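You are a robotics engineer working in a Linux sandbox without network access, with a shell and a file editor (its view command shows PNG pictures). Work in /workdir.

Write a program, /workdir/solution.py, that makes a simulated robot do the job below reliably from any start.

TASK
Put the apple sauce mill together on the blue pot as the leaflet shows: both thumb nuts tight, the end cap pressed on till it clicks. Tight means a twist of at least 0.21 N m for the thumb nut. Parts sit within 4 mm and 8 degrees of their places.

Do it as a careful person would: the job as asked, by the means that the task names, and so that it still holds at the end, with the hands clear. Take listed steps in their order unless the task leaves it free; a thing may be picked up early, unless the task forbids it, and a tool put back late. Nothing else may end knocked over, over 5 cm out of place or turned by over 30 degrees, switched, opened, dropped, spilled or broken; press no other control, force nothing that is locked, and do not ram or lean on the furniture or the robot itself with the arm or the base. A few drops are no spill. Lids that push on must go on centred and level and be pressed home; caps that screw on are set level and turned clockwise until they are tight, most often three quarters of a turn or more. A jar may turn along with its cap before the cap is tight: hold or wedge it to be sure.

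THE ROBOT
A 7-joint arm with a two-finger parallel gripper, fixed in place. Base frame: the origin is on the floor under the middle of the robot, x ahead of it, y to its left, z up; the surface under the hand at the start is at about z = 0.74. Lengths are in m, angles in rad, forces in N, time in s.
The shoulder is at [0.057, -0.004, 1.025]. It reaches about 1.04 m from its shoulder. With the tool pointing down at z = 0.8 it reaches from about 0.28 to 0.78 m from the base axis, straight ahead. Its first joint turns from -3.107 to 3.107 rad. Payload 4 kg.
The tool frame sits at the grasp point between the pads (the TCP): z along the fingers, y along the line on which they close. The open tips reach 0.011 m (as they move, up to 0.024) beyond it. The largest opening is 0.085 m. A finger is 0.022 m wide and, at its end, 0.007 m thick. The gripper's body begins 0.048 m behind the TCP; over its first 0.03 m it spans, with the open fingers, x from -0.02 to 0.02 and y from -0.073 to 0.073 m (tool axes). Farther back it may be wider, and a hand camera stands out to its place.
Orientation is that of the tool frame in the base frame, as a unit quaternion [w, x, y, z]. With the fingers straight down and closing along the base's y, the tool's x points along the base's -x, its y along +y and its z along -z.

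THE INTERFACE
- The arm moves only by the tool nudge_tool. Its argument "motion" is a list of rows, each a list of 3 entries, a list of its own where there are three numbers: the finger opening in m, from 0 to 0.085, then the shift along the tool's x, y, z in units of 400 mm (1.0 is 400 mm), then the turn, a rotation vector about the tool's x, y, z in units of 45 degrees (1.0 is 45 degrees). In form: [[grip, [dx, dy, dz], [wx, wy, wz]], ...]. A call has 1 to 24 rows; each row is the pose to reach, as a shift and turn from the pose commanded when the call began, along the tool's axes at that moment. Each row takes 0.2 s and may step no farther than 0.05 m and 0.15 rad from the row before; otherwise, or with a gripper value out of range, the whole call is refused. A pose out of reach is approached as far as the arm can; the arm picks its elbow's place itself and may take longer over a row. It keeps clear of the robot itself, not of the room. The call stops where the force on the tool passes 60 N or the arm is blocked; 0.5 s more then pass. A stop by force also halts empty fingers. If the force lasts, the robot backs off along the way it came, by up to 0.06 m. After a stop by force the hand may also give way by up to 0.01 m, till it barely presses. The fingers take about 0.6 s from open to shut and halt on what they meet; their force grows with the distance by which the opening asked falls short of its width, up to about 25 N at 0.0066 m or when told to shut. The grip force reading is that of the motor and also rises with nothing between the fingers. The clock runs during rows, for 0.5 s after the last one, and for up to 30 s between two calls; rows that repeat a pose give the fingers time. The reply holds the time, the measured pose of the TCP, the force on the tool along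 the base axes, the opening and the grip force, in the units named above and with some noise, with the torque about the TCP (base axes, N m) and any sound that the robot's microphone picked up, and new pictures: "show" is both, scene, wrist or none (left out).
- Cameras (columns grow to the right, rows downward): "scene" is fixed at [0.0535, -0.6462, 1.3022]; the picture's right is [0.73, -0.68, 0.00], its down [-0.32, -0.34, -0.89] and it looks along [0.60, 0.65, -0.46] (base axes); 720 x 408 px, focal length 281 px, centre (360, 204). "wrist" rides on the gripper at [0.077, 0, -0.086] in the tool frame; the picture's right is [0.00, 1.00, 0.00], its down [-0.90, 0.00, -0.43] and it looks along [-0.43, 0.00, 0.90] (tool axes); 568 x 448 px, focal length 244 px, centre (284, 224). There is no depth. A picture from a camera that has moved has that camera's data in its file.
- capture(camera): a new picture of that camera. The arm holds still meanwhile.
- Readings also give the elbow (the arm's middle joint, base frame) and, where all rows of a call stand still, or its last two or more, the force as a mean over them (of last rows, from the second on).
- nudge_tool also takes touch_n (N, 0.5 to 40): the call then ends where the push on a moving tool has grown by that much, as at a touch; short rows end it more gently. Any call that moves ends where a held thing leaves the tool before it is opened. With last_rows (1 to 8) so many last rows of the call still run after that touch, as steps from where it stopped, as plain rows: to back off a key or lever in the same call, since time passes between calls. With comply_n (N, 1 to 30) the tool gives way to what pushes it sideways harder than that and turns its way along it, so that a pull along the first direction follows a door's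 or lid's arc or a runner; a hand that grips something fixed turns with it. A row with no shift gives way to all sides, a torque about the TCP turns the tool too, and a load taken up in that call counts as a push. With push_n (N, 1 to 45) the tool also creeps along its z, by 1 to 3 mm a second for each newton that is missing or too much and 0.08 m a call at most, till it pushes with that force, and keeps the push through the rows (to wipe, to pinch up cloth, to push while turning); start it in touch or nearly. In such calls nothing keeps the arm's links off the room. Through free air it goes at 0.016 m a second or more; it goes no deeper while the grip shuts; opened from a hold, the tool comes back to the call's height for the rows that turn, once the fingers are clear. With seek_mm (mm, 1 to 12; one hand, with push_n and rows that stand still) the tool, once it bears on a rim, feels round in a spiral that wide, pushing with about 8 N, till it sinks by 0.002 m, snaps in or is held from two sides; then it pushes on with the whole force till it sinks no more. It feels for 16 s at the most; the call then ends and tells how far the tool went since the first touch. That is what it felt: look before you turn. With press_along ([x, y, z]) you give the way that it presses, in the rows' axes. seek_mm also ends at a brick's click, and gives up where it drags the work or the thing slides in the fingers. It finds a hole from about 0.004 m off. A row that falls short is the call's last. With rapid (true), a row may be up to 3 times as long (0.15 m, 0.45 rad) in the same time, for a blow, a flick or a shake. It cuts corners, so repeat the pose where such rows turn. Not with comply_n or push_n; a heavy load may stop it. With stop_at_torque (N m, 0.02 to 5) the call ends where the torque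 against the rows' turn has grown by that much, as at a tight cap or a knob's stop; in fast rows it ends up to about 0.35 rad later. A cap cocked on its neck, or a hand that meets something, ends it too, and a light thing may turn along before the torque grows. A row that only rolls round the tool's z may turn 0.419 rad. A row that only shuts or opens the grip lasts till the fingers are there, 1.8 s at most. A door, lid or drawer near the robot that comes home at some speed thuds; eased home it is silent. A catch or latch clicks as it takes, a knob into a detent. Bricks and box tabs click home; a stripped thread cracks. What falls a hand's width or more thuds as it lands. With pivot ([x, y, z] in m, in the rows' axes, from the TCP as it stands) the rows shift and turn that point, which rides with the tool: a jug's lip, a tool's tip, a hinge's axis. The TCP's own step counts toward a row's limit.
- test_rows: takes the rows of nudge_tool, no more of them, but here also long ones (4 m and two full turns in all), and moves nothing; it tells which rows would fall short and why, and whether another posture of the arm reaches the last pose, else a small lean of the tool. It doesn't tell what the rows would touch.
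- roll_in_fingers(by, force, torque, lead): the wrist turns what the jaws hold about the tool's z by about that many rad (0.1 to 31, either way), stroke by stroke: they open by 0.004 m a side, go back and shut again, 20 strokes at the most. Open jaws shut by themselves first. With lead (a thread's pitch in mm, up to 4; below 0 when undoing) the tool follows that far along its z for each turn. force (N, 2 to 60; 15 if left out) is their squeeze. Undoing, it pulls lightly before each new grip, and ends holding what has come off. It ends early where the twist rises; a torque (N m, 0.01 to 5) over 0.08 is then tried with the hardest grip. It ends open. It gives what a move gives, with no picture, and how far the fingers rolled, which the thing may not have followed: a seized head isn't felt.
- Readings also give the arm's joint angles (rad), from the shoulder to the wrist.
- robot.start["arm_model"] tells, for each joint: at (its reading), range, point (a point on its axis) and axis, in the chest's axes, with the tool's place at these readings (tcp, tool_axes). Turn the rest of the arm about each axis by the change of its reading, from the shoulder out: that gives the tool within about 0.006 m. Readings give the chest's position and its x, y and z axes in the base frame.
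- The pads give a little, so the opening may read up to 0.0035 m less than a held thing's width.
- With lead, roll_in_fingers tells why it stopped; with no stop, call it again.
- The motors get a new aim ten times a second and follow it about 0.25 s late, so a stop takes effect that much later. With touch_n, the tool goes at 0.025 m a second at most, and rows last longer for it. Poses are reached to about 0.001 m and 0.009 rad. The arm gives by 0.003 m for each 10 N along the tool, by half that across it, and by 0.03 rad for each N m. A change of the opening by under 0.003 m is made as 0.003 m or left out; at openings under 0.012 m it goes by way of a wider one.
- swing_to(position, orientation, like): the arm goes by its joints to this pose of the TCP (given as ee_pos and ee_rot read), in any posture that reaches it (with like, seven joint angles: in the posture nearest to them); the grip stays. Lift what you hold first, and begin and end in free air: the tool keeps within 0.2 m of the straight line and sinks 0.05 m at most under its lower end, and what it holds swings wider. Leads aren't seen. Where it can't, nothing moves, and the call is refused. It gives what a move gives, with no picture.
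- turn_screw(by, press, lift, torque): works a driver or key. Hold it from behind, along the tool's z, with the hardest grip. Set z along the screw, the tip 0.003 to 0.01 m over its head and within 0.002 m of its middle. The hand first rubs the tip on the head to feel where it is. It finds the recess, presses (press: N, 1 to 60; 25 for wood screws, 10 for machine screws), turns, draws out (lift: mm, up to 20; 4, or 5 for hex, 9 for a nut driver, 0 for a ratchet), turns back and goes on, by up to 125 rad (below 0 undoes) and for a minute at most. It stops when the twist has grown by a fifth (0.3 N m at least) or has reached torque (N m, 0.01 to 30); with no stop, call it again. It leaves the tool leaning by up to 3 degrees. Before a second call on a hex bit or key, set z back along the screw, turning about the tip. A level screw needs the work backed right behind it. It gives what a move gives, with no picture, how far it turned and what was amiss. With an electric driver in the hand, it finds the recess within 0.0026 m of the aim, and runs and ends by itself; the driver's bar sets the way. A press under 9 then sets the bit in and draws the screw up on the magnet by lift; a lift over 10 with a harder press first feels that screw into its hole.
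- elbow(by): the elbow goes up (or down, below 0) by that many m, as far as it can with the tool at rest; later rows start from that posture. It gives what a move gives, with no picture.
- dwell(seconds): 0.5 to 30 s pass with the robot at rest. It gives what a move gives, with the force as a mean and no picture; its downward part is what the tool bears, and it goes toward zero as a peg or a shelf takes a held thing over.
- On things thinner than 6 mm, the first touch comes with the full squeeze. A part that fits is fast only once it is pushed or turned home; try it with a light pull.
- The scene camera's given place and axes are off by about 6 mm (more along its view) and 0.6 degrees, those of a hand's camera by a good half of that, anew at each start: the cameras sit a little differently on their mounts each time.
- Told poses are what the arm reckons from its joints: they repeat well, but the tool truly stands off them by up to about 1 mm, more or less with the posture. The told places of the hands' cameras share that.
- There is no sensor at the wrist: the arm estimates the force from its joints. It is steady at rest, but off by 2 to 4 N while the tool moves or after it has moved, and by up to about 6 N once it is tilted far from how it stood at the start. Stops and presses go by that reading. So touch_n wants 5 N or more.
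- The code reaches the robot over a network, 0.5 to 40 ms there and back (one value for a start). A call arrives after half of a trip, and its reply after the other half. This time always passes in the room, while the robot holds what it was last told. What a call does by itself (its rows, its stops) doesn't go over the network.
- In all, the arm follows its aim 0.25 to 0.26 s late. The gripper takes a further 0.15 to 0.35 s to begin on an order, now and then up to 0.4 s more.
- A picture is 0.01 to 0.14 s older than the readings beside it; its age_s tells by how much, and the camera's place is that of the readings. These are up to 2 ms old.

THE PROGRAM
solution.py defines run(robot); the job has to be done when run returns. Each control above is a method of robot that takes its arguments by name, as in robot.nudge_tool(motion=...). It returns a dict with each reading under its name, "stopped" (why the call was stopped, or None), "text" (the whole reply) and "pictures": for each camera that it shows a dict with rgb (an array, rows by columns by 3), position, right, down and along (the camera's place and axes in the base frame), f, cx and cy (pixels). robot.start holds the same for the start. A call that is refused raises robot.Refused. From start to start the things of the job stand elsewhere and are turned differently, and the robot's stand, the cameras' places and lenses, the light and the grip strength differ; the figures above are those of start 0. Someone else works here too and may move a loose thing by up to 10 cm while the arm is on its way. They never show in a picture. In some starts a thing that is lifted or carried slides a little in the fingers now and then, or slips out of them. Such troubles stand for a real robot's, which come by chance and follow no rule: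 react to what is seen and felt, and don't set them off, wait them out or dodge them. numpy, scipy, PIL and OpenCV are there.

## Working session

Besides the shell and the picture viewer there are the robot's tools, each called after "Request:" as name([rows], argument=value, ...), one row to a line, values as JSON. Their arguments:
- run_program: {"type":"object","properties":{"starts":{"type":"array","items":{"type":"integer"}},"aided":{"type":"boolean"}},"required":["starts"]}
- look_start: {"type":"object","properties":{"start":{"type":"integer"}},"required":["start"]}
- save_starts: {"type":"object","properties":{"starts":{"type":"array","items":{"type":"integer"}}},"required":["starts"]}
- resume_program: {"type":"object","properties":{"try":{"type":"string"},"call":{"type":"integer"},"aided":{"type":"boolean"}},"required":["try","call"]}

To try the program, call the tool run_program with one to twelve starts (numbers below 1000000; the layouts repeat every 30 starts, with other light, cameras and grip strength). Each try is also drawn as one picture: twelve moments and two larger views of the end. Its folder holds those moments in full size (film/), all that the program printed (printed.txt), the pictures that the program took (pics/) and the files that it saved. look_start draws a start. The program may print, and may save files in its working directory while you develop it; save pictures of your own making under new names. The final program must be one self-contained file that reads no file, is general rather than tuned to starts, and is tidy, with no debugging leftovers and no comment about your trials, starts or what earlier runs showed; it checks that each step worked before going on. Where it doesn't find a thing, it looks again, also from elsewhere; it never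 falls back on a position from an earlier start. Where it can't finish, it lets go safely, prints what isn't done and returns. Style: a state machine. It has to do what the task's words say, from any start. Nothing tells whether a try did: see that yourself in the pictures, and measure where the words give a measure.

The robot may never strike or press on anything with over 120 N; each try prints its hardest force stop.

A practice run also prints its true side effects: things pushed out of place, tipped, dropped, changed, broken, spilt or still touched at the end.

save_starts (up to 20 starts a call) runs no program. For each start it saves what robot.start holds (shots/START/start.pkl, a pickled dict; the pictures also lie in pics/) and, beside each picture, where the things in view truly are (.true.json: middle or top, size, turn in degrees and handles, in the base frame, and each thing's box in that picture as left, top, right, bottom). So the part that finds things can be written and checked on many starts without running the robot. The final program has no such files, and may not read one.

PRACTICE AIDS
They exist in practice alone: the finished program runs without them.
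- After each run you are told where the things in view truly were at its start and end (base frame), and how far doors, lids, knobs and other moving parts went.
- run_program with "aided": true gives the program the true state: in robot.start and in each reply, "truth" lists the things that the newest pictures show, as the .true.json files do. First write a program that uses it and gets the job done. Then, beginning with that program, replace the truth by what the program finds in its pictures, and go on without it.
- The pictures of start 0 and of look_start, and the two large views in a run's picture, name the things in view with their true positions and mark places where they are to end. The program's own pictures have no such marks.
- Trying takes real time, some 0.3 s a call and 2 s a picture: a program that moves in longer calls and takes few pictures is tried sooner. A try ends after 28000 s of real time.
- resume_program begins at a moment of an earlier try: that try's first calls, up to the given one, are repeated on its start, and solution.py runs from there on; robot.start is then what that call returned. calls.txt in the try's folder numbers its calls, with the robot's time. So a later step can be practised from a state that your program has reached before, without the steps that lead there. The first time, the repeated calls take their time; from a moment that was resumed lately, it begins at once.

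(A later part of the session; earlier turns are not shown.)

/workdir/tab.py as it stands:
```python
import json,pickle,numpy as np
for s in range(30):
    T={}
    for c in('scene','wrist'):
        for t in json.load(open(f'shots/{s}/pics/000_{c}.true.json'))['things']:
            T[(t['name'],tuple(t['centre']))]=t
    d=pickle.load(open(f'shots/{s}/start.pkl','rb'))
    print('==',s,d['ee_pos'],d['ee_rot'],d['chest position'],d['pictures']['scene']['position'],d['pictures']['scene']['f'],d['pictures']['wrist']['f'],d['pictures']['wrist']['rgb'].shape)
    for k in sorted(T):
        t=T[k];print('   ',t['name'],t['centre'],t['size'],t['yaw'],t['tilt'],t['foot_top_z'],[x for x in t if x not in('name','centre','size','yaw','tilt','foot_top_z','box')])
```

```bash
cd /workdir; python3 tab.py > tab.txt; grep -E "==|rotor|sieve" tab.txt | cut -c1-120; python3 - <<'E'
import pickle,cv2,numpy as np
for b in range(5):
    ims=[]
    for s in range(b*6,b*6+6):
        d=pickle.load(open(f'shots/{s}/start.pkl','rb'))
        im=d['pictures']['wrist']['rgb'][:,:,::-1].copy()
        cv2.putText(im,str(s),(5,25),0,0.8,(0,255,255),2)
        ims.append(im)
    cv2.imwrite(f'pics/w{b}.png',np.vstack([np.hstack(ims[:3]),np.hstack(ims[3:])]))
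E
```

```text
== 0 [0.4578, 0.0361, 1.0284] [-0.001, 0.0, 1.0, 0.0] [-0.0, -0.0001, 1.0247] [ 0.0535 -0.6462  1.3022] 281.2 244.1 (448
    mill rotor [0.557, -0.052, 0.787] [0.094, 0.048, 0.095] -170.0 0 [0.74, 0.835] []
    rotor rest [0.765, -0.105, 0.756] [0.07, 0.07, 0.032] -90.0 0 [0.74, 0.772] []
    sieve disc [0.523, -0.247, 0.75] [0.102, 0.102, 0.02] 115.0 0 [0.74, 0.76] []
== 1 [0.4752, 0.2345, 1.0128] [0.0, -0.001, 1.0, 0.0] [-0.0001, 0.0, 1.0248] [ 0.2235 -0.4968  1.3015] 326.2 244.1 (448,
    mill rotor [0.83, -0.054, 0.787] [0.094, 0.048, 0.095] 72.0 0 [0.74, 0.835] []
    sieve disc [0.447, 0.018, 0.75] [0.102, 0.102, 0.02] 31.0 0 [0.74, 0.76] []
== 2 [0.4155, -0.1963, 1.0852] [0.0, -0.001, 1.0, 0.001] [-0.0001, 0.0004, 1.0247] [ 0.0513 -0.4952  1.3015] 297.2 244.1
    mill rotor [0.658, -0.128, 0.781] [0.094, 0.048, 0.095] -118.0 33 [0.718, 0.844] []
    sieve disc [0.58, -0.105, 0.75] [0.102, 0.102, 0.02] -90.0 0 [0.74, 0.76] []
== 3 [0.4527, 0.0777, 1.0772] [0.0, -0.001, 1.0, 0.0] [-0.0001, 0.0001, 1.0248] [ 0.3979 -0.6455  1.3018] 218.8 244.1 (4
    mill rotor [0.726, -0.241, 0.781] [0.094, 0.048, 0.095] -157.0 32 [0.718, 0.844] []
    sieve disc [0.471, -0.168, 0.75] [0.102, 0.102, 0.02] -87.0 0 [0.74, 0.76] []
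== 4 [0.4363, 0.3312, 1.0633] [-0.001, 0.0, 1.0, -0.001] [0.0002, 0.0001, 1.0247] [ 0.3995 -0.4957  1.4616] 250.6 244.1 
    mill rotor [0.554, -0.065, 0.781] [0.094, 0.048, 0.095] 87.0 38 [0.72, 0.843] []
    sieve disc [0.502, -0.049, 0.75] [0.102, 0.102, 0.02] -120.0 0 [0.74, 0.76] []
== 5 [0.4871, 0.2413, 1.0614] [0.0, -0.001, 1.0, 0.0] [0.0001, -0.0001, 1.0249] [ 0.2243 -0.6478  1.3018] 273.6 244.1 (4
    mill rotor [0.628, -0.215, 0.79] [0.094, 0.048, 0.095] -12.0 0 [0.743, 0.838] []
    sieve disc [0.619, -0.175, 0.75] [0.102, 0.102, 0.02] 166.0 0 [0.74, 0.76] []
== 6 [0.4398, -0.1351, 1.0746] [0.001, -0.001, 1.0, 0.0] [0.0001, 0.0, 1.0249] [0.2207 0.4965 1.4604] 250.3 244.1 (448, 
    mill rotor [0.615, 0.104, 0.787] [0.094, 0.048, 0.095] 52.0 0 [0.74, 0.835] []
    sieve disc [0.604, -0.12, 0.75] [0.102, 0.102, 0.02] -117.0 0 [0.74, 0.76] []
== 7 [0.3083, 0.3262, 1.0437] [0.0, 0.0, 1.0, 0.0] [0.0001, 0.0001, 1.0249] [ 0.4037 -0.497   1.4616] 222.2 244.1 (448, 
    mill rotor [0.447, -0.019, 0.787] [0.094, 0.048, 0.095] 89.0 0 [0.74, 0.835] []
    sieve disc [0.412, -0.116, 0.75] [0.102, 0.102, 0.02] -164.0 0 [0.74, 0.76] []
== 8 [0.4313, 0.1615, 1.0264] [0.0, -0.001, 1.0, 0.0] [-0.0, -0.0, 1.0246] [ 0.0543 -0.6472  1.4622] 258.3 244.1 (448, 5
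    mill rotor [0.393, -0.149, 0.787] [0.094, 0.048, 0.095] 30.0 0 [0.74, 0.835] []
    sieve disc [0.368, 0.061, 0.75] [0.102, 0.102, 0.02] -59.0 0 [0.74, 0.76] []
== 9 [0.4622, -0.1935, 1.0448] [0.0, 0.0, 1.0, 0.0] [-0.0002, -0.0, 1.0249] [ 0.4033 -0.6494  1.4602] 224.9 244.1 (448, 
    mill rotor [0.685, -0.52, 0.755] [0.094, 0.048, 0.095] -22.0 105 [0.716, 0.793] []
    rotor rest [0.642, -0.398, 0.756] [0.07, 0.07, 0.032] -84.0 0 [0.74, 0.772] []
    sieve disc [0.409, -0.563, 0.75] [0.102, 0.102, 0.02] 175.0 0 [0.74, 0.76] []
== 10 [0.3573, 0.2891, 1.109] [0.0, 0.0, 1.0, 0.001] [-0.0001, -0.0, 1.0248] [ 0.22   -0.4953  1.3016] 283.7 244.1 (448,
    mill rotor [0.724, 0.135, 0.787] [0.094, 0.048, 0.095] 94.0 0 [0.74, 0.835] []
    sieve disc [0.459, -0.202, 0.75] [0.102, 0.102, 0.02] -141.0 0 [0.74, 0.76] []
== 11 [0.4497, 0.0961, 1.0731] [0.0, 0.001, 1.0, -0.001] [0.0, 0.0, 1.0249] [ 0.2212 -0.496   1.4608] 286.6 244.1 (448, 
    mill rotor [0.718, -0.291, 0.787] [0.094, 0.048, 0.095] -81.0 0 [0.74, 0.835] []
    sieve disc [0.617, -0.253, 0.75] [0.102, 0.102, 0.02] -179.0 0 [0.74, 0.76] []
== 12 [0.5197, -0.1562, 1.0108] [-0.001, 0.0, 1.0, 0.0] [0.0, 0.0002, 1.0249] [0.2226 0.4967 1.3009] 266.3 244.1 (448, 5
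    mill rotor [0.605, -0.227, 0.787] [0.094, 0.048, 0.095] 125.0 0 [0.74, 0.835] []
    rotor rest [0.715, -0.055, 0.756] [0.07, 0.07, 0.032] -90.0 0 [0.74, 0.772] []
    sieve disc [0.417, 0.069, 0.75] [0.102, 0.102, 0.02] 158.0 0 [0.74, 0.76] []
== 13 [0.4191, 0.1893, 1.1068] [0.0, -0.001, 1.0, 0.0] [0.0001, -0.0, 1.0248] [ 0.0528 -0.4959  1.4613] 245.9 244.1 (448
    mill rotor [0.602, -0.13, 0.787] [0.094, 0.048, 0.095] -133.0 0 [0.74, 0.835] []
    sieve disc [0.561, 0.021, 0.75] [0.102, 0.102, 0.02] -92.0 0 [0.74, 0.76] []
== 14 [0.4598, -0.0005, 1.0458] [0.0, 0.0, 1.0, 0.0] [-0.0001, -0.0, 1.0247] [ 0.4045 -0.6479  1.4613] 228.6 244.1 (448,
    mill rotor [0.566, -0.138, 0.781] [0.094, 0.048, 0.095] -157.0 33 [0.718, 0.844] []
    sieve disc [0.635, -0.197, 0.75] [0.102, 0.102, 0.02] -95.0 0 [0.74, 0.76] []
== 15 [0.247, 0.2838, 1.1129] [-0.001, 0.0, 1.0, 0.0] [0.0, 0.0, 1.0249] [ 0.4019 -0.6452  1.4621] 247.2 244.1 (448, 568
    mill rotor [0.474, 0.042, 0.787] [0.094, 0.048, 0.095] 170.0 0 [0.74, 0.835] []
    sieve disc [0.599, -0.107, 0.75] [0.102, 0.102, 0.02] -71.0 0 [0.74, 0.76] []
== 16 [0.3055, 0.3435, 1.0209] [0.0, 0.001, 1.0, 0.0] [-0.0, 0.0001, 1.0248] [ 0.0509 -0.4955  1.3014] 246.0 244.1 (448,
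    mill rotor [0.563, -0.225, 0.787] [0.094, 0.048, 0.095] -34.0 0 [0.74, 0.835] []
    sieve disc [0.432, -0.027, 0.75] [0.102, 0.102, 0.02] 69.0 0 [0.74, 0.76] []
== 17 [0.4143, 0.1999, 1.0963] [0.001, 0.0, 1.0, 0.0] [-0.0001, 0.0, 1.0248] [ 0.2217 -0.6459  1.4608] 275.7 244.1 (448,
    mill rotor [0.512, -0.108, 0.787] [0.094, 0.048, 0.095] 147.0 0 [0.74, 0.835] []
    sieve disc [0.619, -0.081, 0.75] [0.102, 0.102, 0.02] -110.0 0 [0.74, 0.76] []
== 18 [0.491, -0.1259, 1.0461] [-0.001, 0.0, 1.0, 0.0] [0.0001, -0.0002, 1.0247] [0.2202 0.4966 1.4602] 230.9 244.1 (448
    mill rotor [0.525, -0.098, 0.787] [0.094, 0.048, 0.095] -122.0 0 [0.74, 0.835] []
    rotor rest [0.765, -0.055, 0.756] [0.07, 0.07, 0.032] -90.0 0 [0.74, 0.772] []
    sieve disc [0.541, -0.189, 0.75] [0.102, 0.102, 0.02] 97.0 0 [0.74, 0.76] []
== 19 [0.4473, 0.1084, 1.1171] [0.001, -0.001, 1.0, 0.0] [0.0001, 0.0, 1.0249] [ 0.2192 -0.496   1.4608] 257.4 244.1 (44
    mill rotor [0.511, -0.252, 0.787] [0.094, 0.048, 0.095] 131.0 0 [0.74, 0.835] []
    sieve disc [0.621, -0.197, 0.75] [0.102, 0.102, 0.02] -36.0 0 [0.74, 0.76] []
== 20 [0.3566, -0.2905, 1.0302] [0.0, -0.001, 1.0, 0.0] [0.0, -0.0001, 1.0249] [ 0.0546 -0.4976  1.3016] 281.0 244.1 (44
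    mill rotor [0.443, -0.268, 0.787] [0.094, 0.048, 0.095] 160.0 0 [0.74, 0.835] []
    rotor rest [0.665, -0.155, 0.756] [0.07, 0.07, 0.032] -90.0 0 [0.74, 0.772] []
    sieve disc [0.553, -0.146, 0.75] [0.102, 0.102, 0.02] -88.0 0 [0.74, 0.76] []
== 21 [0.4159, 0.1963, 1.1045] [0.0, 0.0, 1.0, 0.0] [-0.0002, 0.0003, 1.025] [0.0551 0.4993 1.3017] 263.6 244.1 (448, 56
    mill rotor [0.848, -0.065, 0.787] [0.094, 0.048, 0.095] -105.0 0 [0.74, 0.835] []
    sieve disc [0.613, -0.008, 0.75] [0.102, 0.102, 0.02] -94.0 0 [0.74, 0.76] []
== 22 [0.415, 0.0628, 1.0985] [0.002, 0.001, 1.0, 0.001] [0.0001, 0.0, 1.0249] [ 0.4028 -0.497   1.4602] 310.6 244.1 (44
    mill rotor [0.567, 0.084, 0.781] [0.094, 0.048, 0.095] 110.0 32 [0.718, 0.844] []
    sieve disc [0.626, -0.123, 0.75] [0.102, 0.102, 0.02] -111.0 0 [0.74, 0.76] []
== 23 [0.4126, 0.0932, 1.1159] [0.0, 0.0, 1.0, 0.0] [0.0, 0.0, 1.0249] [ 0.2218 -0.6454  1.462 ] 319.7 244.1 (448, 568, 
    mill rotor [0.579, -0.121, 0.787] [0.094, 0.048, 0.095] -154.0 0 [0.74, 0.835] []
    sieve disc [0.531, 0.038, 0.75] [0.102, 0.102, 0.02] -32.0 0 [0.74, 0.76] []
== 24 [0.4498, -0.1341, 1.0844] [0.0, -0.001, 1.0, 0.0] [0.0001, 0.0003, 1.025] [ 0.2206 -0.6454  1.301 ] 282.8 244.1 (4
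    mill rotor [0.39, -0.216, 0.787] [0.094, 0.048, 0.095] -38.0 0 [0.74, 0.835] []
    rotor rest [0.665, -0.205, 0.756] [0.07, 0.07, 0.032] -90.0 0 [0.74, 0.772] []
    sieve disc [0.495, -0.218, 0.75] [0.102, 0.102, 0.02] -90.0 0 [0.74, 0.76] []
== 25 [0.4996, -0.2122, 1.0183] [-0.001, 0.0, 1.0, 0.0] [0.0, -0.0001, 1.0248] [ 0.051  -0.4967  1.4602] 267.3 244.1 (44
    mill rotor [0.658, -0.166, 0.801] [0.094, 0.048, 0.095] -122.0 0 [0.754, 0.849] []
    rotor rest [0.628, -0.169, 0.756] [0.07, 0.07, 0.032] -95.0 0 [0.74, 0.772] []
    sieve disc [0.521, -0.149, 0.75] [0.102, 0.102, 0.02] -179.0 0 [0.74, 0.76] []
== 26 [0.3392, 0.3106, 1.0075] [0.0, 0.0, 1.0, 0.0] [0.0, -0.0002, 1.0247] [ 0.0543 -0.6469  1.4617] 265.7 244.1 (448, 5
    mill rotor [0.403, -0.199, 0.787] [0.094, 0.048, 0.095] -93.0 0 [0.74, 0.835] []
    sieve disc [0.432, -0.068, 0.75] [0.102, 0.102, 0.02] 155.0 0 [0.74, 0.76] []
== 27 [0.4643, 0.2513, 1.0714] [0.0, 0.0, 1.0, 0.0] [0.0001, 0.0002, 1.0248] [0.0531 0.4994 1.4601] 277.2 244.1 (448, 56
    mill rotor [0.503, -0.191, 0.787] [0.094, 0.048, 0.095] 116.0 0 [0.74, 0.835] []
    sieve disc [0.448, -0.178, 0.75] [0.102, 0.102, 0.02] -20.0 0 [0.74, 0.76] []
== 28 [0.3919, -0.3244, 1.1084] [0.0, 0.0, 1.0, 0.0] [-0.0001, -0.0002, 1.0247] [ 0.0506 -0.6447  1.3026] 246.1 244.1 (4
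    mill rotor [0.534, -0.083, 0.787] [0.094, 0.048, 0.095] -143.0 0 [0.74, 0.835] []
    sieve disc [0.6, -0.262, 0.75] [0.102, 0.102, 0.02] -62.0 0 [0.74, 0.76] []
== 29 [0.4848, -0.2457, 1.0573] [0.0, 0.0, 1.0, 0.0] [0.0001, -0.0, 1.0248] [ 0.051  -0.4957  1.3011] 278.2 244.1 (448, 
    mill rotor [0.597, 0.103, 0.787] [0.094, 0.048, 0.095] -96.0 0 [0.74, 0.835] []
    sieve disc [0.697, -0.143, 0.75] [0.102, 0.102, 0.02] -150.0 0 [0.74, 0.76] []
```

View /workdir/pics/w0.png

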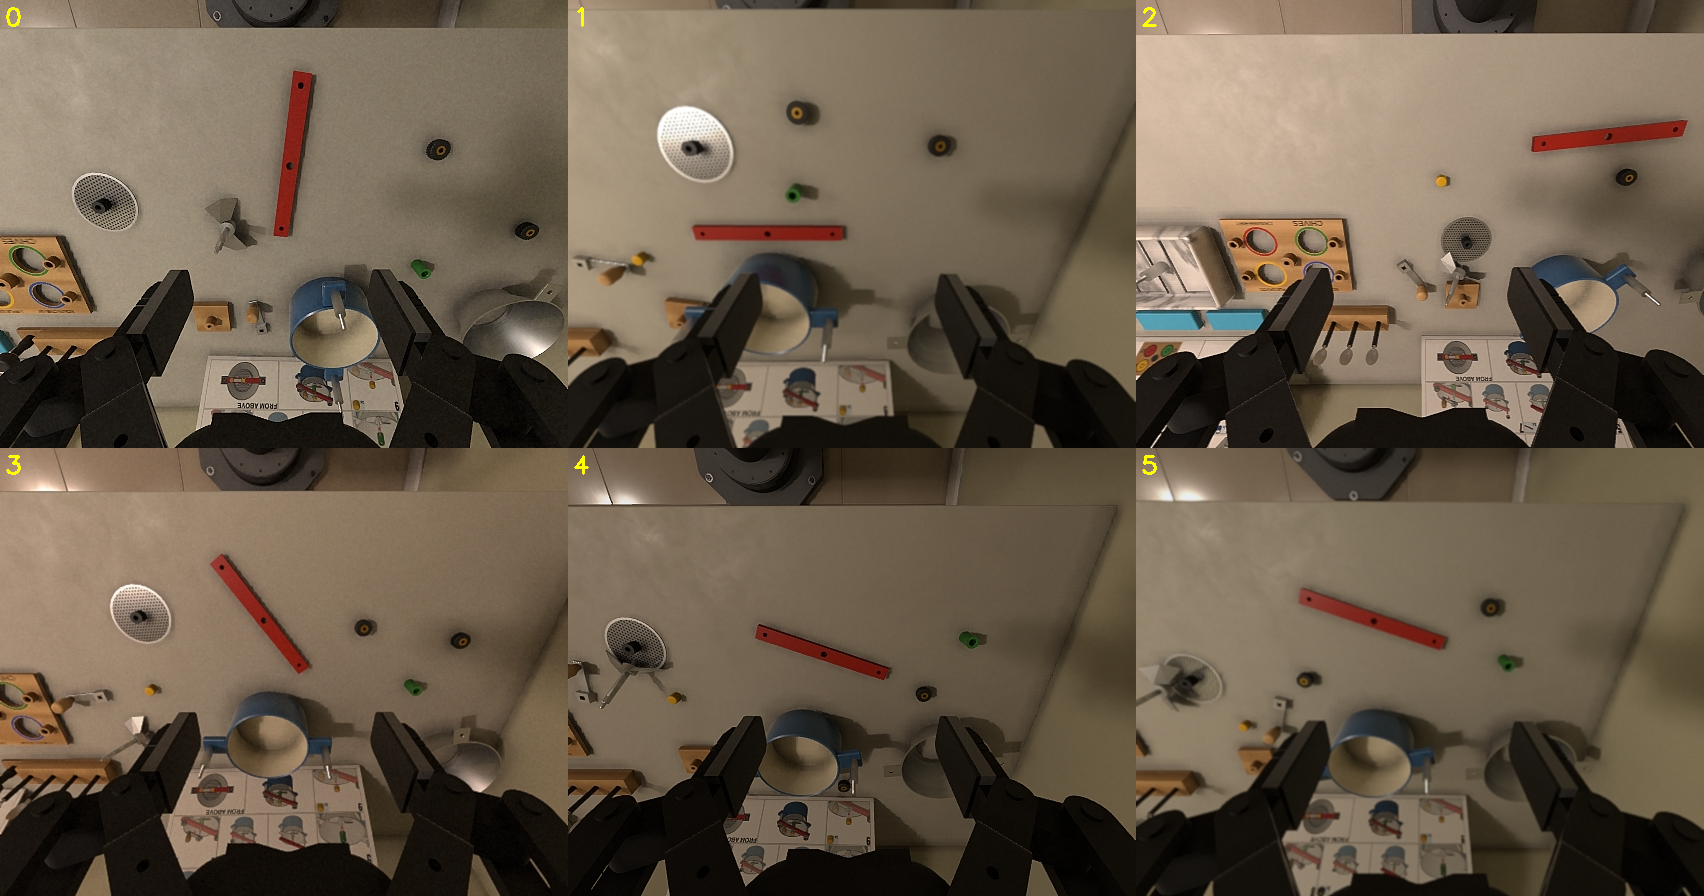

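```bash
mkdir -p /workdir/dev; cd /workdir; cat > dev/base.py <<'E'
import numpy as np, cv2, pickle
from scipy.spatial.transform import Rotation as Rot
def q2R(q): return Rot.from_quat([q[1],q[2],q[3],q[0]]).as_matrix()
def R2q(R):
    x,y,z,w=Rot.from_matrix(R).as_quat(); return [float(w),float(x),float(y),float(z)]
def rv(v): return Rot.from_rotvec(np.asarray(v,float)).as_matrix()
DOWN=np.diag([-1.,1,-1])
def down(yaw=0,pitch=0):
    return rv([0,0,yaw])@rv([0,-pitch,0])@DOWN
class Arm:
    def __init__(s,robot):
        s.r=robot; s.take(robot.start); s.grip=0.085; s.cp=s.p.copy(); s.cR=s.R.copy(); s.n=0
    def take(s,o):
        s.o=o; s.p=np.array(o['ee_pos']); s.R=q2R(o['ee_rot']); s.f=np.array(o['ft_force']); s.w=o['grip_width']; return o
    def rows(s,poses,grip=None,**kw):
        if grip is not None: s.grip=grip
        m=[[float(s.grip),list(map(float,s.cR.T@(p-s.cp)/0.4)),list(map(float,Rot.from_matrix(s.cR.T@R).as_rotvec()/(np.pi/4)))] for p,R in poses]
        o=s.take(s.r.nudge_tool(motion=m,**kw))
        if o['stopped'] or kw.get('push_n') or kw.get('comply_n'):
            s.cp,s.cR=s.p.copy(),s.R.copy()
        else: s.cp,s.cR=np.array(poses[-1][0],float),poses[-1][1]
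        return o
    def go(s,p=None,R=None,step=0.04,ang=0.12,hold=0,**kw):
        p=s.cp if p is None else np.array(p,float); R=s.cR if R is None else R
        p0,R0=s.cp.copy(),s.cR.copy()
        w=Rot.from_matrix(R0.T@R).as_rotvec()
        n=int(max(1,np.ceil(np.linalg.norm(p-p0)/step),np.ceil(np.linalg.norm(w)/ang)))
        P=[(p0+(p-p0)*t,R0@rv(w*t)) for t in np.arange(1,n+1)/n]+[(p,R)]*hold
        for i in range(0,len(P),24):
            o=s.rows(P[i:i+24],**kw)
            if o['stopped']: print('stopped',o['stopped']); break
        return o
    def pic(s,cam='wrist',name=None):
        o=s.take(s.r.capture(camera=cam)); pc=o['pictures'][cam]
        if name: pickle.dump((pc,s.p,s.R,o.get('truth')),open(name+'.pkl','wb'))
        return pc
E
cat > dev/ex1.py <<'E'
def run(robot):
    a=Arm(robot)
    a.go([0.55,0.08,1.1],down(0,0.9))
    print(a.o['text'])
    a.pic()
    for z in (1.07,1.0):
        for y in (0.2,0.08,-0.04):
            a.go([0.84,y,z],down(0,0.9),hold=1); print(a.p,a.cp); a.pic()
E
cat dev/base.py dev/ex1.py > solution.py
```

```text
(no output)
```

Request:
run_program(starts=[0], aided=true)

```text
start 0: the program crashed; ended at 2 s after 2 calls; force stops 0; side effects: none; picture: runs/004_start0/film.png
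truly, at the start (base frame, m): mill pot middle [0.744, 0.126, 0.813], turned 5.0 degrees; mill hopper middle [0.753, 0.446, 0.773], turned 169.0 degrees; sieve disc middle [0.523, -0.247, 0.75], turned 115.0 degrees; mill rotor middle [0.557, -0.052, 0.787], turned -170.0 degrees; spacer sleeve middle [0.642, 0.282, 0.755], turned 8.0 degrees; bridge bar middle [0.461, 0.048, 0.745], turned 173.0 degrees; mill crank middle [0.768, -0.014, 0.761], turned -168.0 degrees; thumb nut middle [0.568, 0.442, 0.749], turned -31.0 degrees; thumb nut middle [0.437, 0.259, 0.749], turned -161.0 degrees; end cap middle [0.708, -0.21, 0.748], turned -94.0 degrees; rotor rest middle [0.765, -0.105, 0.756], turned -90.0 degrees
truly, at the end (base frame, m): mill pot middle [0.744, 0.126, 0.813], turned 5.0 degrees; mill hopper middle [0.753, 0.446, 0.773], turned 169.0 degrees; sieve disc middle [0.523, -0.247, 0.75], turned 115.0 degrees; mill rotor middle [0.557, -0.052, 0.787], turned -170.0 degrees; spacer sleeve middle [0.642, 0.282, 0.755], turned 8.0 degrees; bridge bar middle [0.461, 0.048, 0.745], turned 173.0 degrees; mill crank middle [0.768, -0.014, 0.761], turned -168.0 degrees; thumb nut middle [0.568, 0.442, 0.749], turned -31.0 degrees; thumb nut middle [0.437, 0.259, 0.749], turned -161.0 degrees; end cap middle [0.708, -0.21, 0.748], turned -94.0 degrees
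clock: 2.2
ee_pos: [0.55, 0.0797, 1.0998]
ee_rot: [0.435, 0.001, 0.9, -0.003]
ft_force: [-1.7, -2.2, 0.6]
wrist_torque: [0.41, -0.21, -0.02]
grip_width: 0.0851
grasp_force: 0.0
joint angles: [-1.223, -0.08, -1.419, 2.086, 0.538, 0.215, 2.429]
elbow: [0.036, 0.0341, 1.4441]
joints allow a turn about the tool's z of: [6.283, -0.873]
chest position: [-0.0, -0.0001, 1.0247]
chest axes: [[1.0, 0.0, 0.0], [0.0, 1.0, 0.0], [0.0, 0.0, 1.0]]
Traceback (most recent call last):
  File "solution.py", line 41, in run
    a.pic()
    ~~~~~^^
  File "solution.py", line 34, in pic
    o=s.take(s.r.capture(camera=cam)); pc=o['pictures'][cam]
  File "solution.py", line 14, in take
    s.o=o; s.p=np.array(o['ee_pos']); s.R=q2R(o['ee_rot']); s.f=np.array(o['ft_force']); s.w=o['grip_width']; return o
                        ~^^^^^^^^^^
KeyError: 'ee_pos'
```

```bash
cd /workdir; python3 - <<'E'
s=open('dev/base.py').read()
s=s.replace("o=s.take(s.r.capture(camera=cam)); pc","o=s.r.capture(camera=cam); pc")
open('dev/base.py','w').write(s)
E
sed -i 's/^    a.pic()$/    o=robot.capture(camera="wrist"); print({k:v for k,v in o.items() if k not in ("pictures","truth")})/' dev/ex1.py
cat dev/base.py dev/ex1.py > solution.py
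```

```text
(no output)
```

Request:
run_program(starts=[0], aided=true)

```text
start 0: the program ran to its end; ended at 15 s after 14 calls; force stops 0; side effects: none; picture: runs/005_start0/film.png
truly, at the start (base frame, m): mill pot middle [0.744, 0.126, 0.813], turned 5.0 degrees; mill hopper middle [0.753, 0.446, 0.773], turned 169.0 degrees; sieve disc middle [0.523, -0.247, 0.75], turned 115.0 degrees; mill rotor middle [0.557, -0.052, 0.787], turned -170.0 degrees; spacer sleeve middle [0.642, 0.282, 0.755], turned 8.0 degrees; bridge bar middle [0.461, 0.048, 0.745], turned 173.0 degrees; mill crank middle [0.768, -0.014, 0.761], turned -168.0 degrees; thumb nut middle [0.568, 0.442, 0.749], turned -31.0 degrees; thumb nut middle [0.437, 0.259, 0.749], turned -161.0 degrees; end cap middle [0.708, -0.21, 0.748], turned -94.0 degrees; rotor rest middle [0.765, -0.105, 0.756], turned -90.0 degrees
truly, at the end (base frame, m): mill pot middle [0.744, 0.126, 0.813], turned 5.0 degrees; mill hopper middle [0.753, 0.446, 0.773], turned 169.0 degrees; sieve disc middle [0.523, -0.247, 0.75], turned 115.0 degrees; mill rotor middle [0.557, -0.052, 0.787], turned -170.0 degrees; spacer sleeve middle [0.642, 0.282, 0.755], turned 8.0 degrees; bridge bar middle [0.461, 0.048, 0.745], turned 173.0 degrees; mill crank middle [0.768, -0.014, 0.761], turned -168.0 degrees; thumb nut middle [0.568, 0.442, 0.749], turned -31.0 degrees; thumb nut middle [0.437, 0.259, 0.749], turned -161.0 degrees; end cap middle [0.708, -0.21, 0.748], turned -94.0 degrees; apple sauce mill leaflet middle [0.989, 0.076, 0.873], turned -92.0 degrees; rotor rest middle [0.765, -0.105, 0.756], turned -90.0 degrees; topping spoon middle [0.825, -0.29, 0.809], turned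 -90.0 degrees; topping spoon middle [0.825, -0.34, 0.809], turned -90.0 degrees
clock: 2.2
ee_pos: [0.5503, 0.0797, 1.1001]
ee_rot: [0.434, -0.001, 0.901, -0.001]
ft_force: [-2.4, -2.4, 0.9]
wrist_torque: [0.36, -0.27, 0.0]
grip_width: 0.0851
grasp_force: 0.0
joint angles: [-1.218, -0.08, -1.405, 2.082, 0.466, 0.213, 2.508]
elbow: [0.036, 0.0341, 1.4441]
joints allow a turn about the tool's z of: [6.283, -0.873]
chest position: [-0.0, -0.0001, 1.0247]
chest axes: [[1.0, 0.0, 0.0], [0.0, 1.0, 0.0], [0.0, 0.0, 1.0]]
{'stopped': None, 'text': 'taken', 'taken': ''}
[0.8405 0.1996 1.0699] [0.84 0.2  1.07]
[0.8401 0.0795 1.0694] [0.84 0.08 1.07]
[0.8394 0.0526 1.0694] [ 0.84 -0.04  1.07]
[0.8423 0.2916 0.9993] [0.84 0.2  1.  ]
[0.8408 0.1715 1.001 ] [0.84 0.08 1.  ]
[0.8401 0.0535 0.9997] [ 0.84 -0.04  1.  ]
```

```bash
cd /workdir; ls runs/005_start0 runs/005_start0/pics; cat runs/005_start0/calls.txt | cut -c1-300; python3 - <<'E'
import cv2,glob,numpy as np
f=sorted(glob.glob('runs/005_start0/pics/*wrist.png'))
ims=[cv2.imread(x)[::-1,::-1] for x in f][-6:]
cv2.imwrite('pics/a.png',np.vstack([np.hstack(ims[:3]),np.hstack(ims[3:])]))
E
```

```text
runs/005_start0:
calls.txt
film
film.png
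pics
printed.txt
solution.py

runs/005_start0/pics:
000_scene.json
000_scene.png
000_wrist.json
000_wrist.png
002_wrist.json
002_wrist.png
005_wrist.json
005_wrist.png
007_wrist.json
007_wrist.png
009_wrist.json
009_wrist.png
012_wrist.json
012_wrist.png
014_wrist.json
014_wrist.png
016_wrist.json
016_wrist.png
1 2.2 s nudge_tool
2 2.2 s capture
3 5.6 s nudge_tool
4 5.6 s capture
5 7.7 s nudge_tool
6 7.8 s capture
7 8.5 s nudge_tool
8 8.5 s capture
9 11.4 s nudge_tool
10 11.5 s capture
11 12.8 s nudge_tool
12 12.9 s capture
13 15.0 s nudge_tool
14 15.0 s capture
```

View /workdir/pics/a.png

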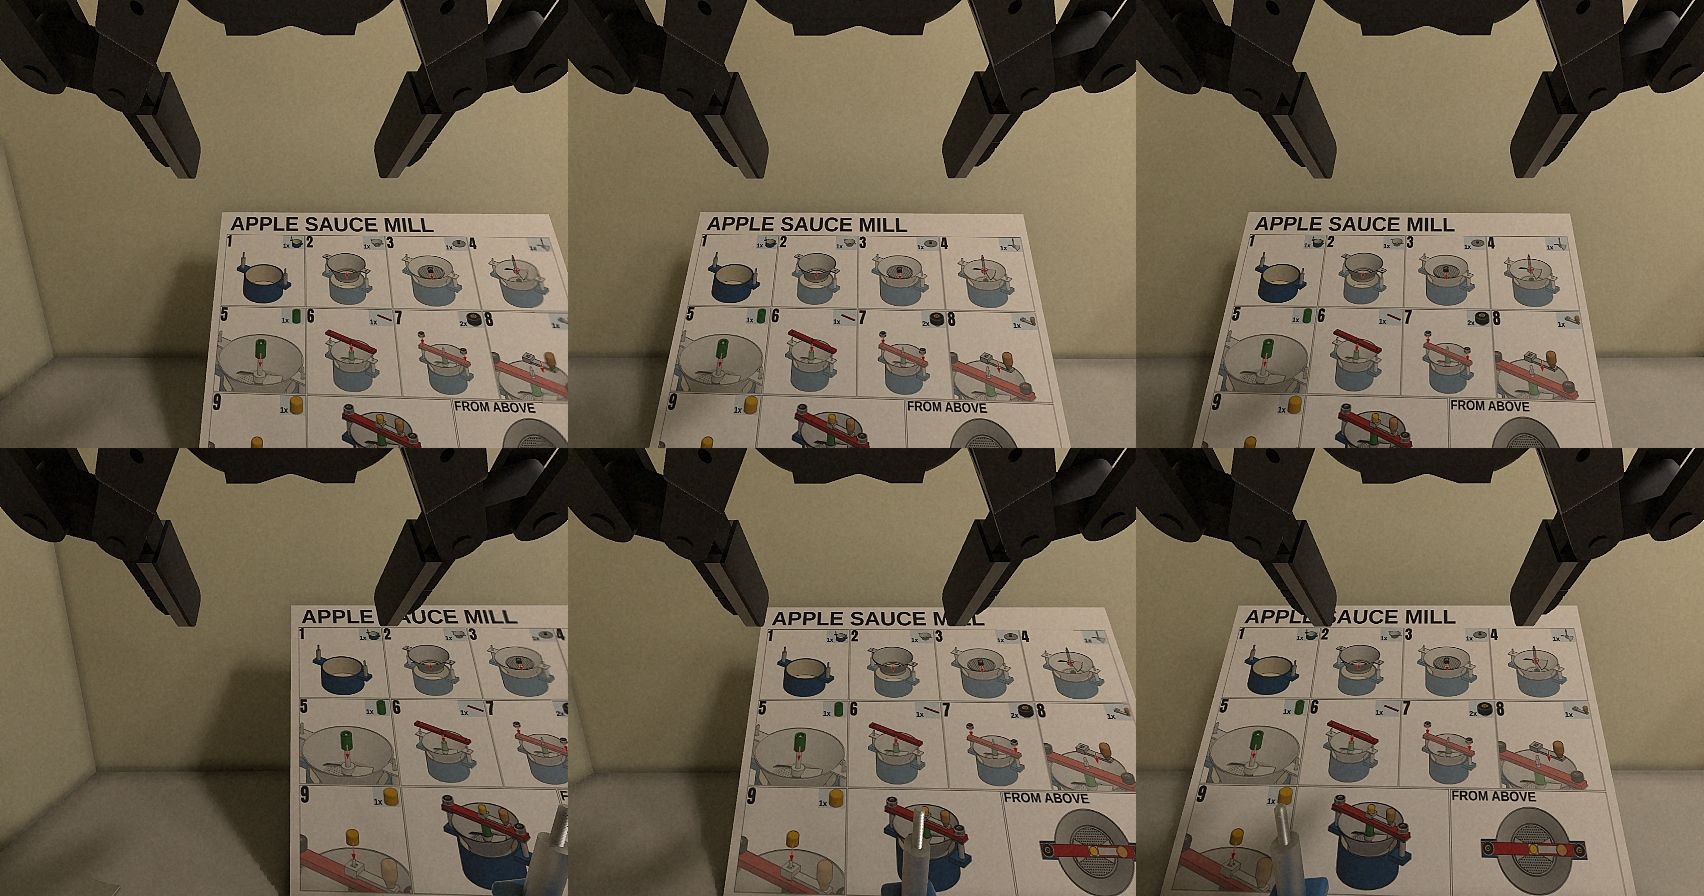

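```bash
cd /workdir; python3 - <<'E'
s=open('dev/base.py').read()
s=s.replace("if o['stopped'] or kw.get('push_n') or kw.get('comply_n'):","if o['stopped'] or kw.get('push_n') or kw.get('comply_n') or np.linalg.norm(s.p-poses[-1][0])>0.004:")
s=s.replace("        return o\n    def go","        if 'short' in o['text']: print(o['text'])\n        return o\n    def go")
open('dev/base.py','w').write(s)
E
cat > dev/ex1.py <<'E'
def run(robot):
    a=Arm(robot)
    a.go([0.7,0.08,1.1],down(0,0.7))
    n=np.array([-0.82,0,0.57]); up=np.array([0.57,0,0.82]); c=np.array([0.989,0.076,0.873]); ex=np.array([0.035,1,0])
    for v in (0.13,0.04,-0.03):
        for y in (0.15,0.05,-0.05,-0.15):
            if v<0 and y>0.0: 
                continue
            a.go(c+up*v+ex*y+n*0.045,down(0,0.7),hold=1); print(a.p,a.cp); a.pic()
    print(a.o['text'])
E
cat dev/base.py dev/ex1.py > solution.py
```

```text
(no output)
```

Request:
run_program(starts=[0])

```text
start 0: the program ran to its end; ended at 18 s after 21 calls; force stops 0; side effects: none; picture: runs/006_start0/film.png
truly, at the start (base frame, m): mill pot middle [0.744, 0.126, 0.813], turned 5.0 degrees; mill hopper middle [0.753, 0.446, 0.773], turned 169.0 degrees; sieve disc middle [0.523, -0.247, 0.75], turned 115.0 degrees; mill rotor middle [0.557, -0.052, 0.787], turned -170.0 degrees; spacer sleeve middle [0.642, 0.282, 0.755], turned 8.0 degrees; bridge bar middle [0.461, 0.048, 0.745], turned 173.0 degrees; mill crank middle [0.768, -0.014, 0.761], turned -168.0 degrees; thumb nut middle [0.568, 0.442, 0.749], turned -31.0 degrees; thumb nut middle [0.437, 0.259, 0.749], turned -161.0 degrees; end cap middle [0.708, -0.21, 0.748], turned -94.0 degrees; rotor rest middle [0.765, -0.105,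 0.756], turned -90.0 degrees
truly, at the end (base frame, m): mill pot middle [0.744, 0.126, 0.813], turned 5.0 degrees; mill hopper middle [0.753, 0.446, 0.773], turned 169.0 degrees; sieve disc middle [0.523, -0.247, 0.75], turned 115.0 degrees; mill rotor middle [0.557, -0.052, 0.787], turned -170.0 degrees; bridge bar middle [0.461, 0.048, 0.745], turned 173.0 degrees; mill crank middle [0.768, -0.014, 0.761], turned -168.0 degrees; thumb nut middle [0.437, 0.259, 0.749], turned -161.0 degrees; end cap middle [0.708, -0.21, 0.748], turned -94.0 degrees; apple sauce mill leaflet middle [0.989, 0.076, 0.873], turned -92.0 degrees; rotor rest middle [0.765, -0.105, 0.756], turned -90.0 degrees; topping spoon middle [0.825, -0.29, 0.809], turned -90.0 degrees; topping spoon middle [0.825, -0.34, 0.809], turned -90.0 degrees; topping spoon middle [0.825, -0.39, 0.809], turned -90.0 degrees; spoon block middle [0.825, -0.395, 0.755], turned -90.0 degrees; topping spoon middle [0.825, -0.44, 0.809], turned -90.0 degrees; carrying handle middle [0.825, -0.496, 0.78], turned -90.0 degrees
: 7.4
ee_pos: [0.9479, 0.1336, 1.0257]
ee_rot: [0.353, -0.001, 0.936, 0.002]
ft_force: [-1.2, -3.0, -1.9]
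wrist_torque: [0.52, -0.44, -0.01]
grip_width: 0.0851
grasp_force: 0.1
joint angles: [0.175, 1.241, -0.778, 0.061, 0.918, 1.152, 2.913]
elbow: [0.452, 0.0621, 1.1652]
out of reach, approached as far as the arm can: row 2 (row 2: joint 4 at its end (1 is at the shoulder); short by 0.037 m and 0.0 rad)
joints allow a turn about the tool's z of: [5.934, -0.175]
chest position: [-0.0, -0.0001, 1.0247]
chest axes: [[1.0, 0.0, 0.0], [0.0, 1.0, 0.0], [0.0, 0.0, 1.0]]
[0.9479 0.1336 1.0257] [0.9479 0.1336 1.0257]
clock: 8.4
ee_pos: [0.9513, 0.1477, 1.0086]
ee_rot: [0.353, -0.001, 0.936, 0.002]
ft_force: [0.0, -1.7, -1.2]
wrist_torque: [0.32, -0.23, -0.06]
grip_width: 0.0851
grasp_force: 0.0
joint angles: [0.204, 1.276, -0.768, 0.03, 0.918, 1.141, 2.906]
elbow: [0.4539, 0.0741, 1.152]
out of reach, approached as far as the arm can: row 1 (row 1: joint 4 at its end (1 is at the shoulder); short by 0.012 m and 0.0 rad)
joints allow a turn about the tool's z of: [5.934, -0.175]
chest position: [-0.0, -0.0001, 1.0247]
chest axes: [[1.0, 0.0, 0.0], [0.0, 1.0, 0.0], [0.0, 0.0, 1.0]]
[0.9513 0.1477 1.0086] [0.9513 0.1477 1.0086]
clock: 9.6
ee_pos: [0.9669, 0.1329, 0.9571]
ee_rot: [0.35, 0.0, 0.937, 0.001]
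ft_force: [-0.4, -4.0, -1.2]
wrist_torque: [0.53, -0.18, 0.16]
grip_width: 0.0851
grasp_force: 0.1
joint angles: [0.176, 1.342, -0.747, 0.04, 0.892, 1.068, 2.913]
elbow: [0.4638, 0.065, 1.124]
out of reach, approached as far as the arm can: row 3 (row 3: joint 4 at its end (1 is at the shoulder); short by 0.028 m and 0.017 rad)
joints allow a turn about the tool's z of: [5.934, -0.175]
chest position: [-0.0, -0.0001, 1.0247]
chest axes: [[1.0, 0.0, 0.0], [0.0, 1.0, 0.0], [0.0, 0.0, 1.0]]
[0.9669 0.1329 0.9571] [0.9669 0.1329 0.9571]
[0.9727 0.0261 0.932 ] [0.97315 0.026   0.93145]
[ 0.9693 -0.0733  0.9321] [ 0.96965 -0.074    0.93145]
[0.9334 0.0263 0.8747] [0.93325 0.026   0.87405]
[ 0.9291 -0.0731  0.8743] [ 0.92975 -0.074    0.87405]
clock: 18.1
ee_pos: [0.9291, -0.0731, 0.8743]
ee_rot: [0.344, 0.0, 0.939, 0.001]
ft_force: [-0.6, -3.7, -1.1]
wrist_torque: [0.54, -0.14, 0.16]
grip_width: 0.0851
grasp_force: 0.0
joint angles: [-0.419, 1.475, -1.62, 0.766, 1.801, 1.019, 2.73]
elbow: [0.437, -0.1809, 1.072]
joints allow a turn about the tool's z of: [5.934, -0.175]
chest position: [-0.0, -0.0001, 1.0247]
chest axes: [[1.0, 0.0, 0.0], [0.0, 1.0, 0.0], [0.0, 0.0, 1.0]]
```

```bash
cd /workdir; python3 - <<'E'
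import cv2,glob,numpy as np,json
f=sorted(glob.glob('runs/006_start0/pics/*wrist.png'))[1:]+sorted(glob.glob('runs/005_start0/pics/*wrist.png'))[-1:]
c=np.array([0.989,0.076,0.873]);up=np.array([0.565,-0.02,0.825]);ex=np.array([-0.035,-1,0])
S=0.0003
U,V=np.meshgrid(np.arange(-0.22,0.22,S),np.arange(0.165,-0.165,-S))
P=c+U[...,None]*ex+V[...,None]*up
best=np.full(U.shape,1e9);out=np.zeros(U.shape+(3,),np.uint8)
for x in f:
    j=json.load(open(x[:-3]+'json'));im=cv2.imread(x)
    d=P-np.array(j['position']);z=d@np.array(j['along'])
    u=d@np.array(j['right'])/z*j['f']+j['cx'];v=d@np.array(j['down'])/z*j['f']+j['cy']
    ok=(z>0)&(u>2)&(u<565)&(v>2)&(v<265)
    dist=np.linalg.norm(d,axis=-1)
    w=cv2.remap(im,u.astype('f4'),v.astype('f4'),cv2.INTER_CUBIC)
    m=ok&(dist<best);out[m]=w[m];best[m]=dist[m]
cv2.imwrite('pics/leaf.png',np.clip(out*1.5,0,255).astype('u1'))
E
```

```text
(no output)
```

View /workdir/pics/leaf.png

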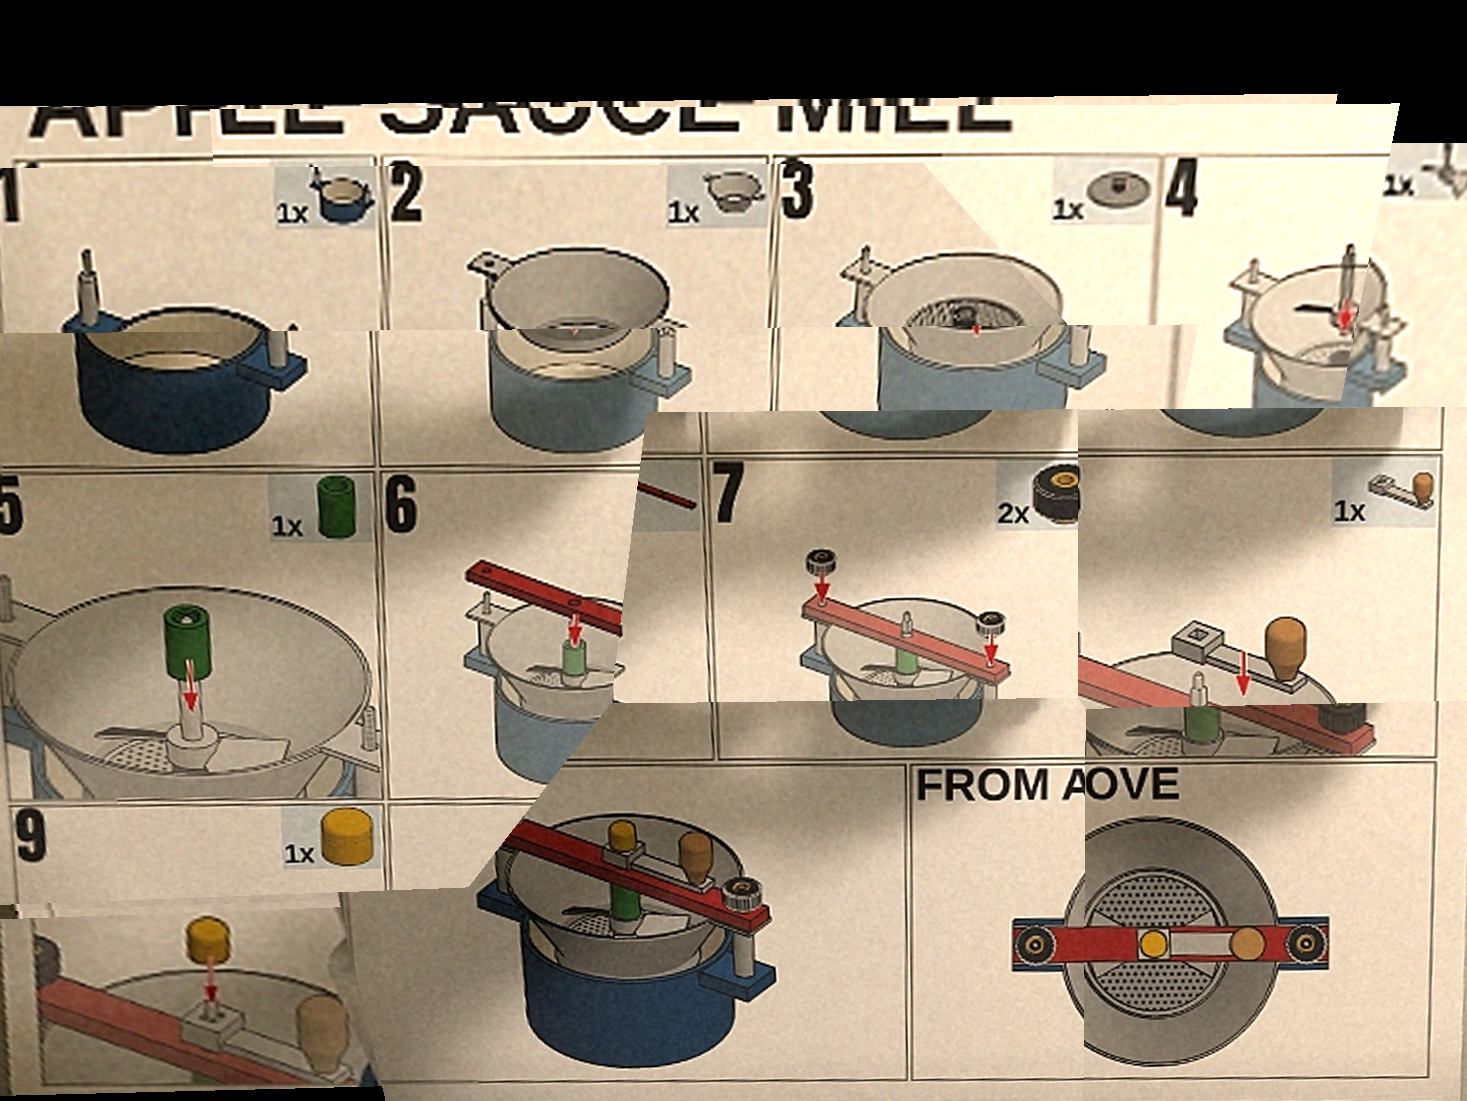

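```bash
cd /workdir; cat > dev/ex1.py <<'E'
def run(robot):
    a=Arm(robot)
    T=dict(disc=[0.523,-0.247,0.75],rotor=[0.557,-0.052,0.787],cap=[0.708,-0.21,0.748],rest=[0.765,-0.105,0.756],crank=[0.768,-0.014,0.761],
      bar=[0.461,0.048,0.745],nut=[0.437,0.259,0.749],sleeve=[0.642,0.282,0.755],hopper=[0.753,0.446,0.773],stud=[0.744-0.1033,0.126-0.009,0.87])
    top=dict(disc=.76,rotor=.835,cap=.756,rest=.772,crank=.782,bar=.75,nut=.758,sleeve=.77,hopper=.806,stud=.887)
    for k,c in T.items():
        c=np.array(c)
        for i,(yaw,pitch) in enumerate([(0,0),(0,0.6),(-0.9,0.6),(0.9,0.6)]):
            if k in('crank','rest') and i==2: continue
            if k in('bar','nut') and i>0: pitch=0.4
            R=down(yaw,pitch)
            p=c+R@[0.045,0,0]; p=np.array([c[0],c[1],top[k]+0.03])-R@[0.02 if i==0 else 0.04,0,0]
            if k=='hopper': p[2]+=0.05; p-=R@[0.03,0,0]
            if k=='crank': p[2]+=0.02
            if k=='rest': p[2]+=0.02
            a.go([a.cp[0],a.cp[1],0.98]); a.go([p[0],p[1],0.98],R); a.go(p,R,hold=1)
            a.pic(name=f'{k}{i}')
    a.go([a.cp[0],a.cp[1],1.0])
E
cat dev/base.py dev/ex1.py > solution.py
```

```text
(no output)
```

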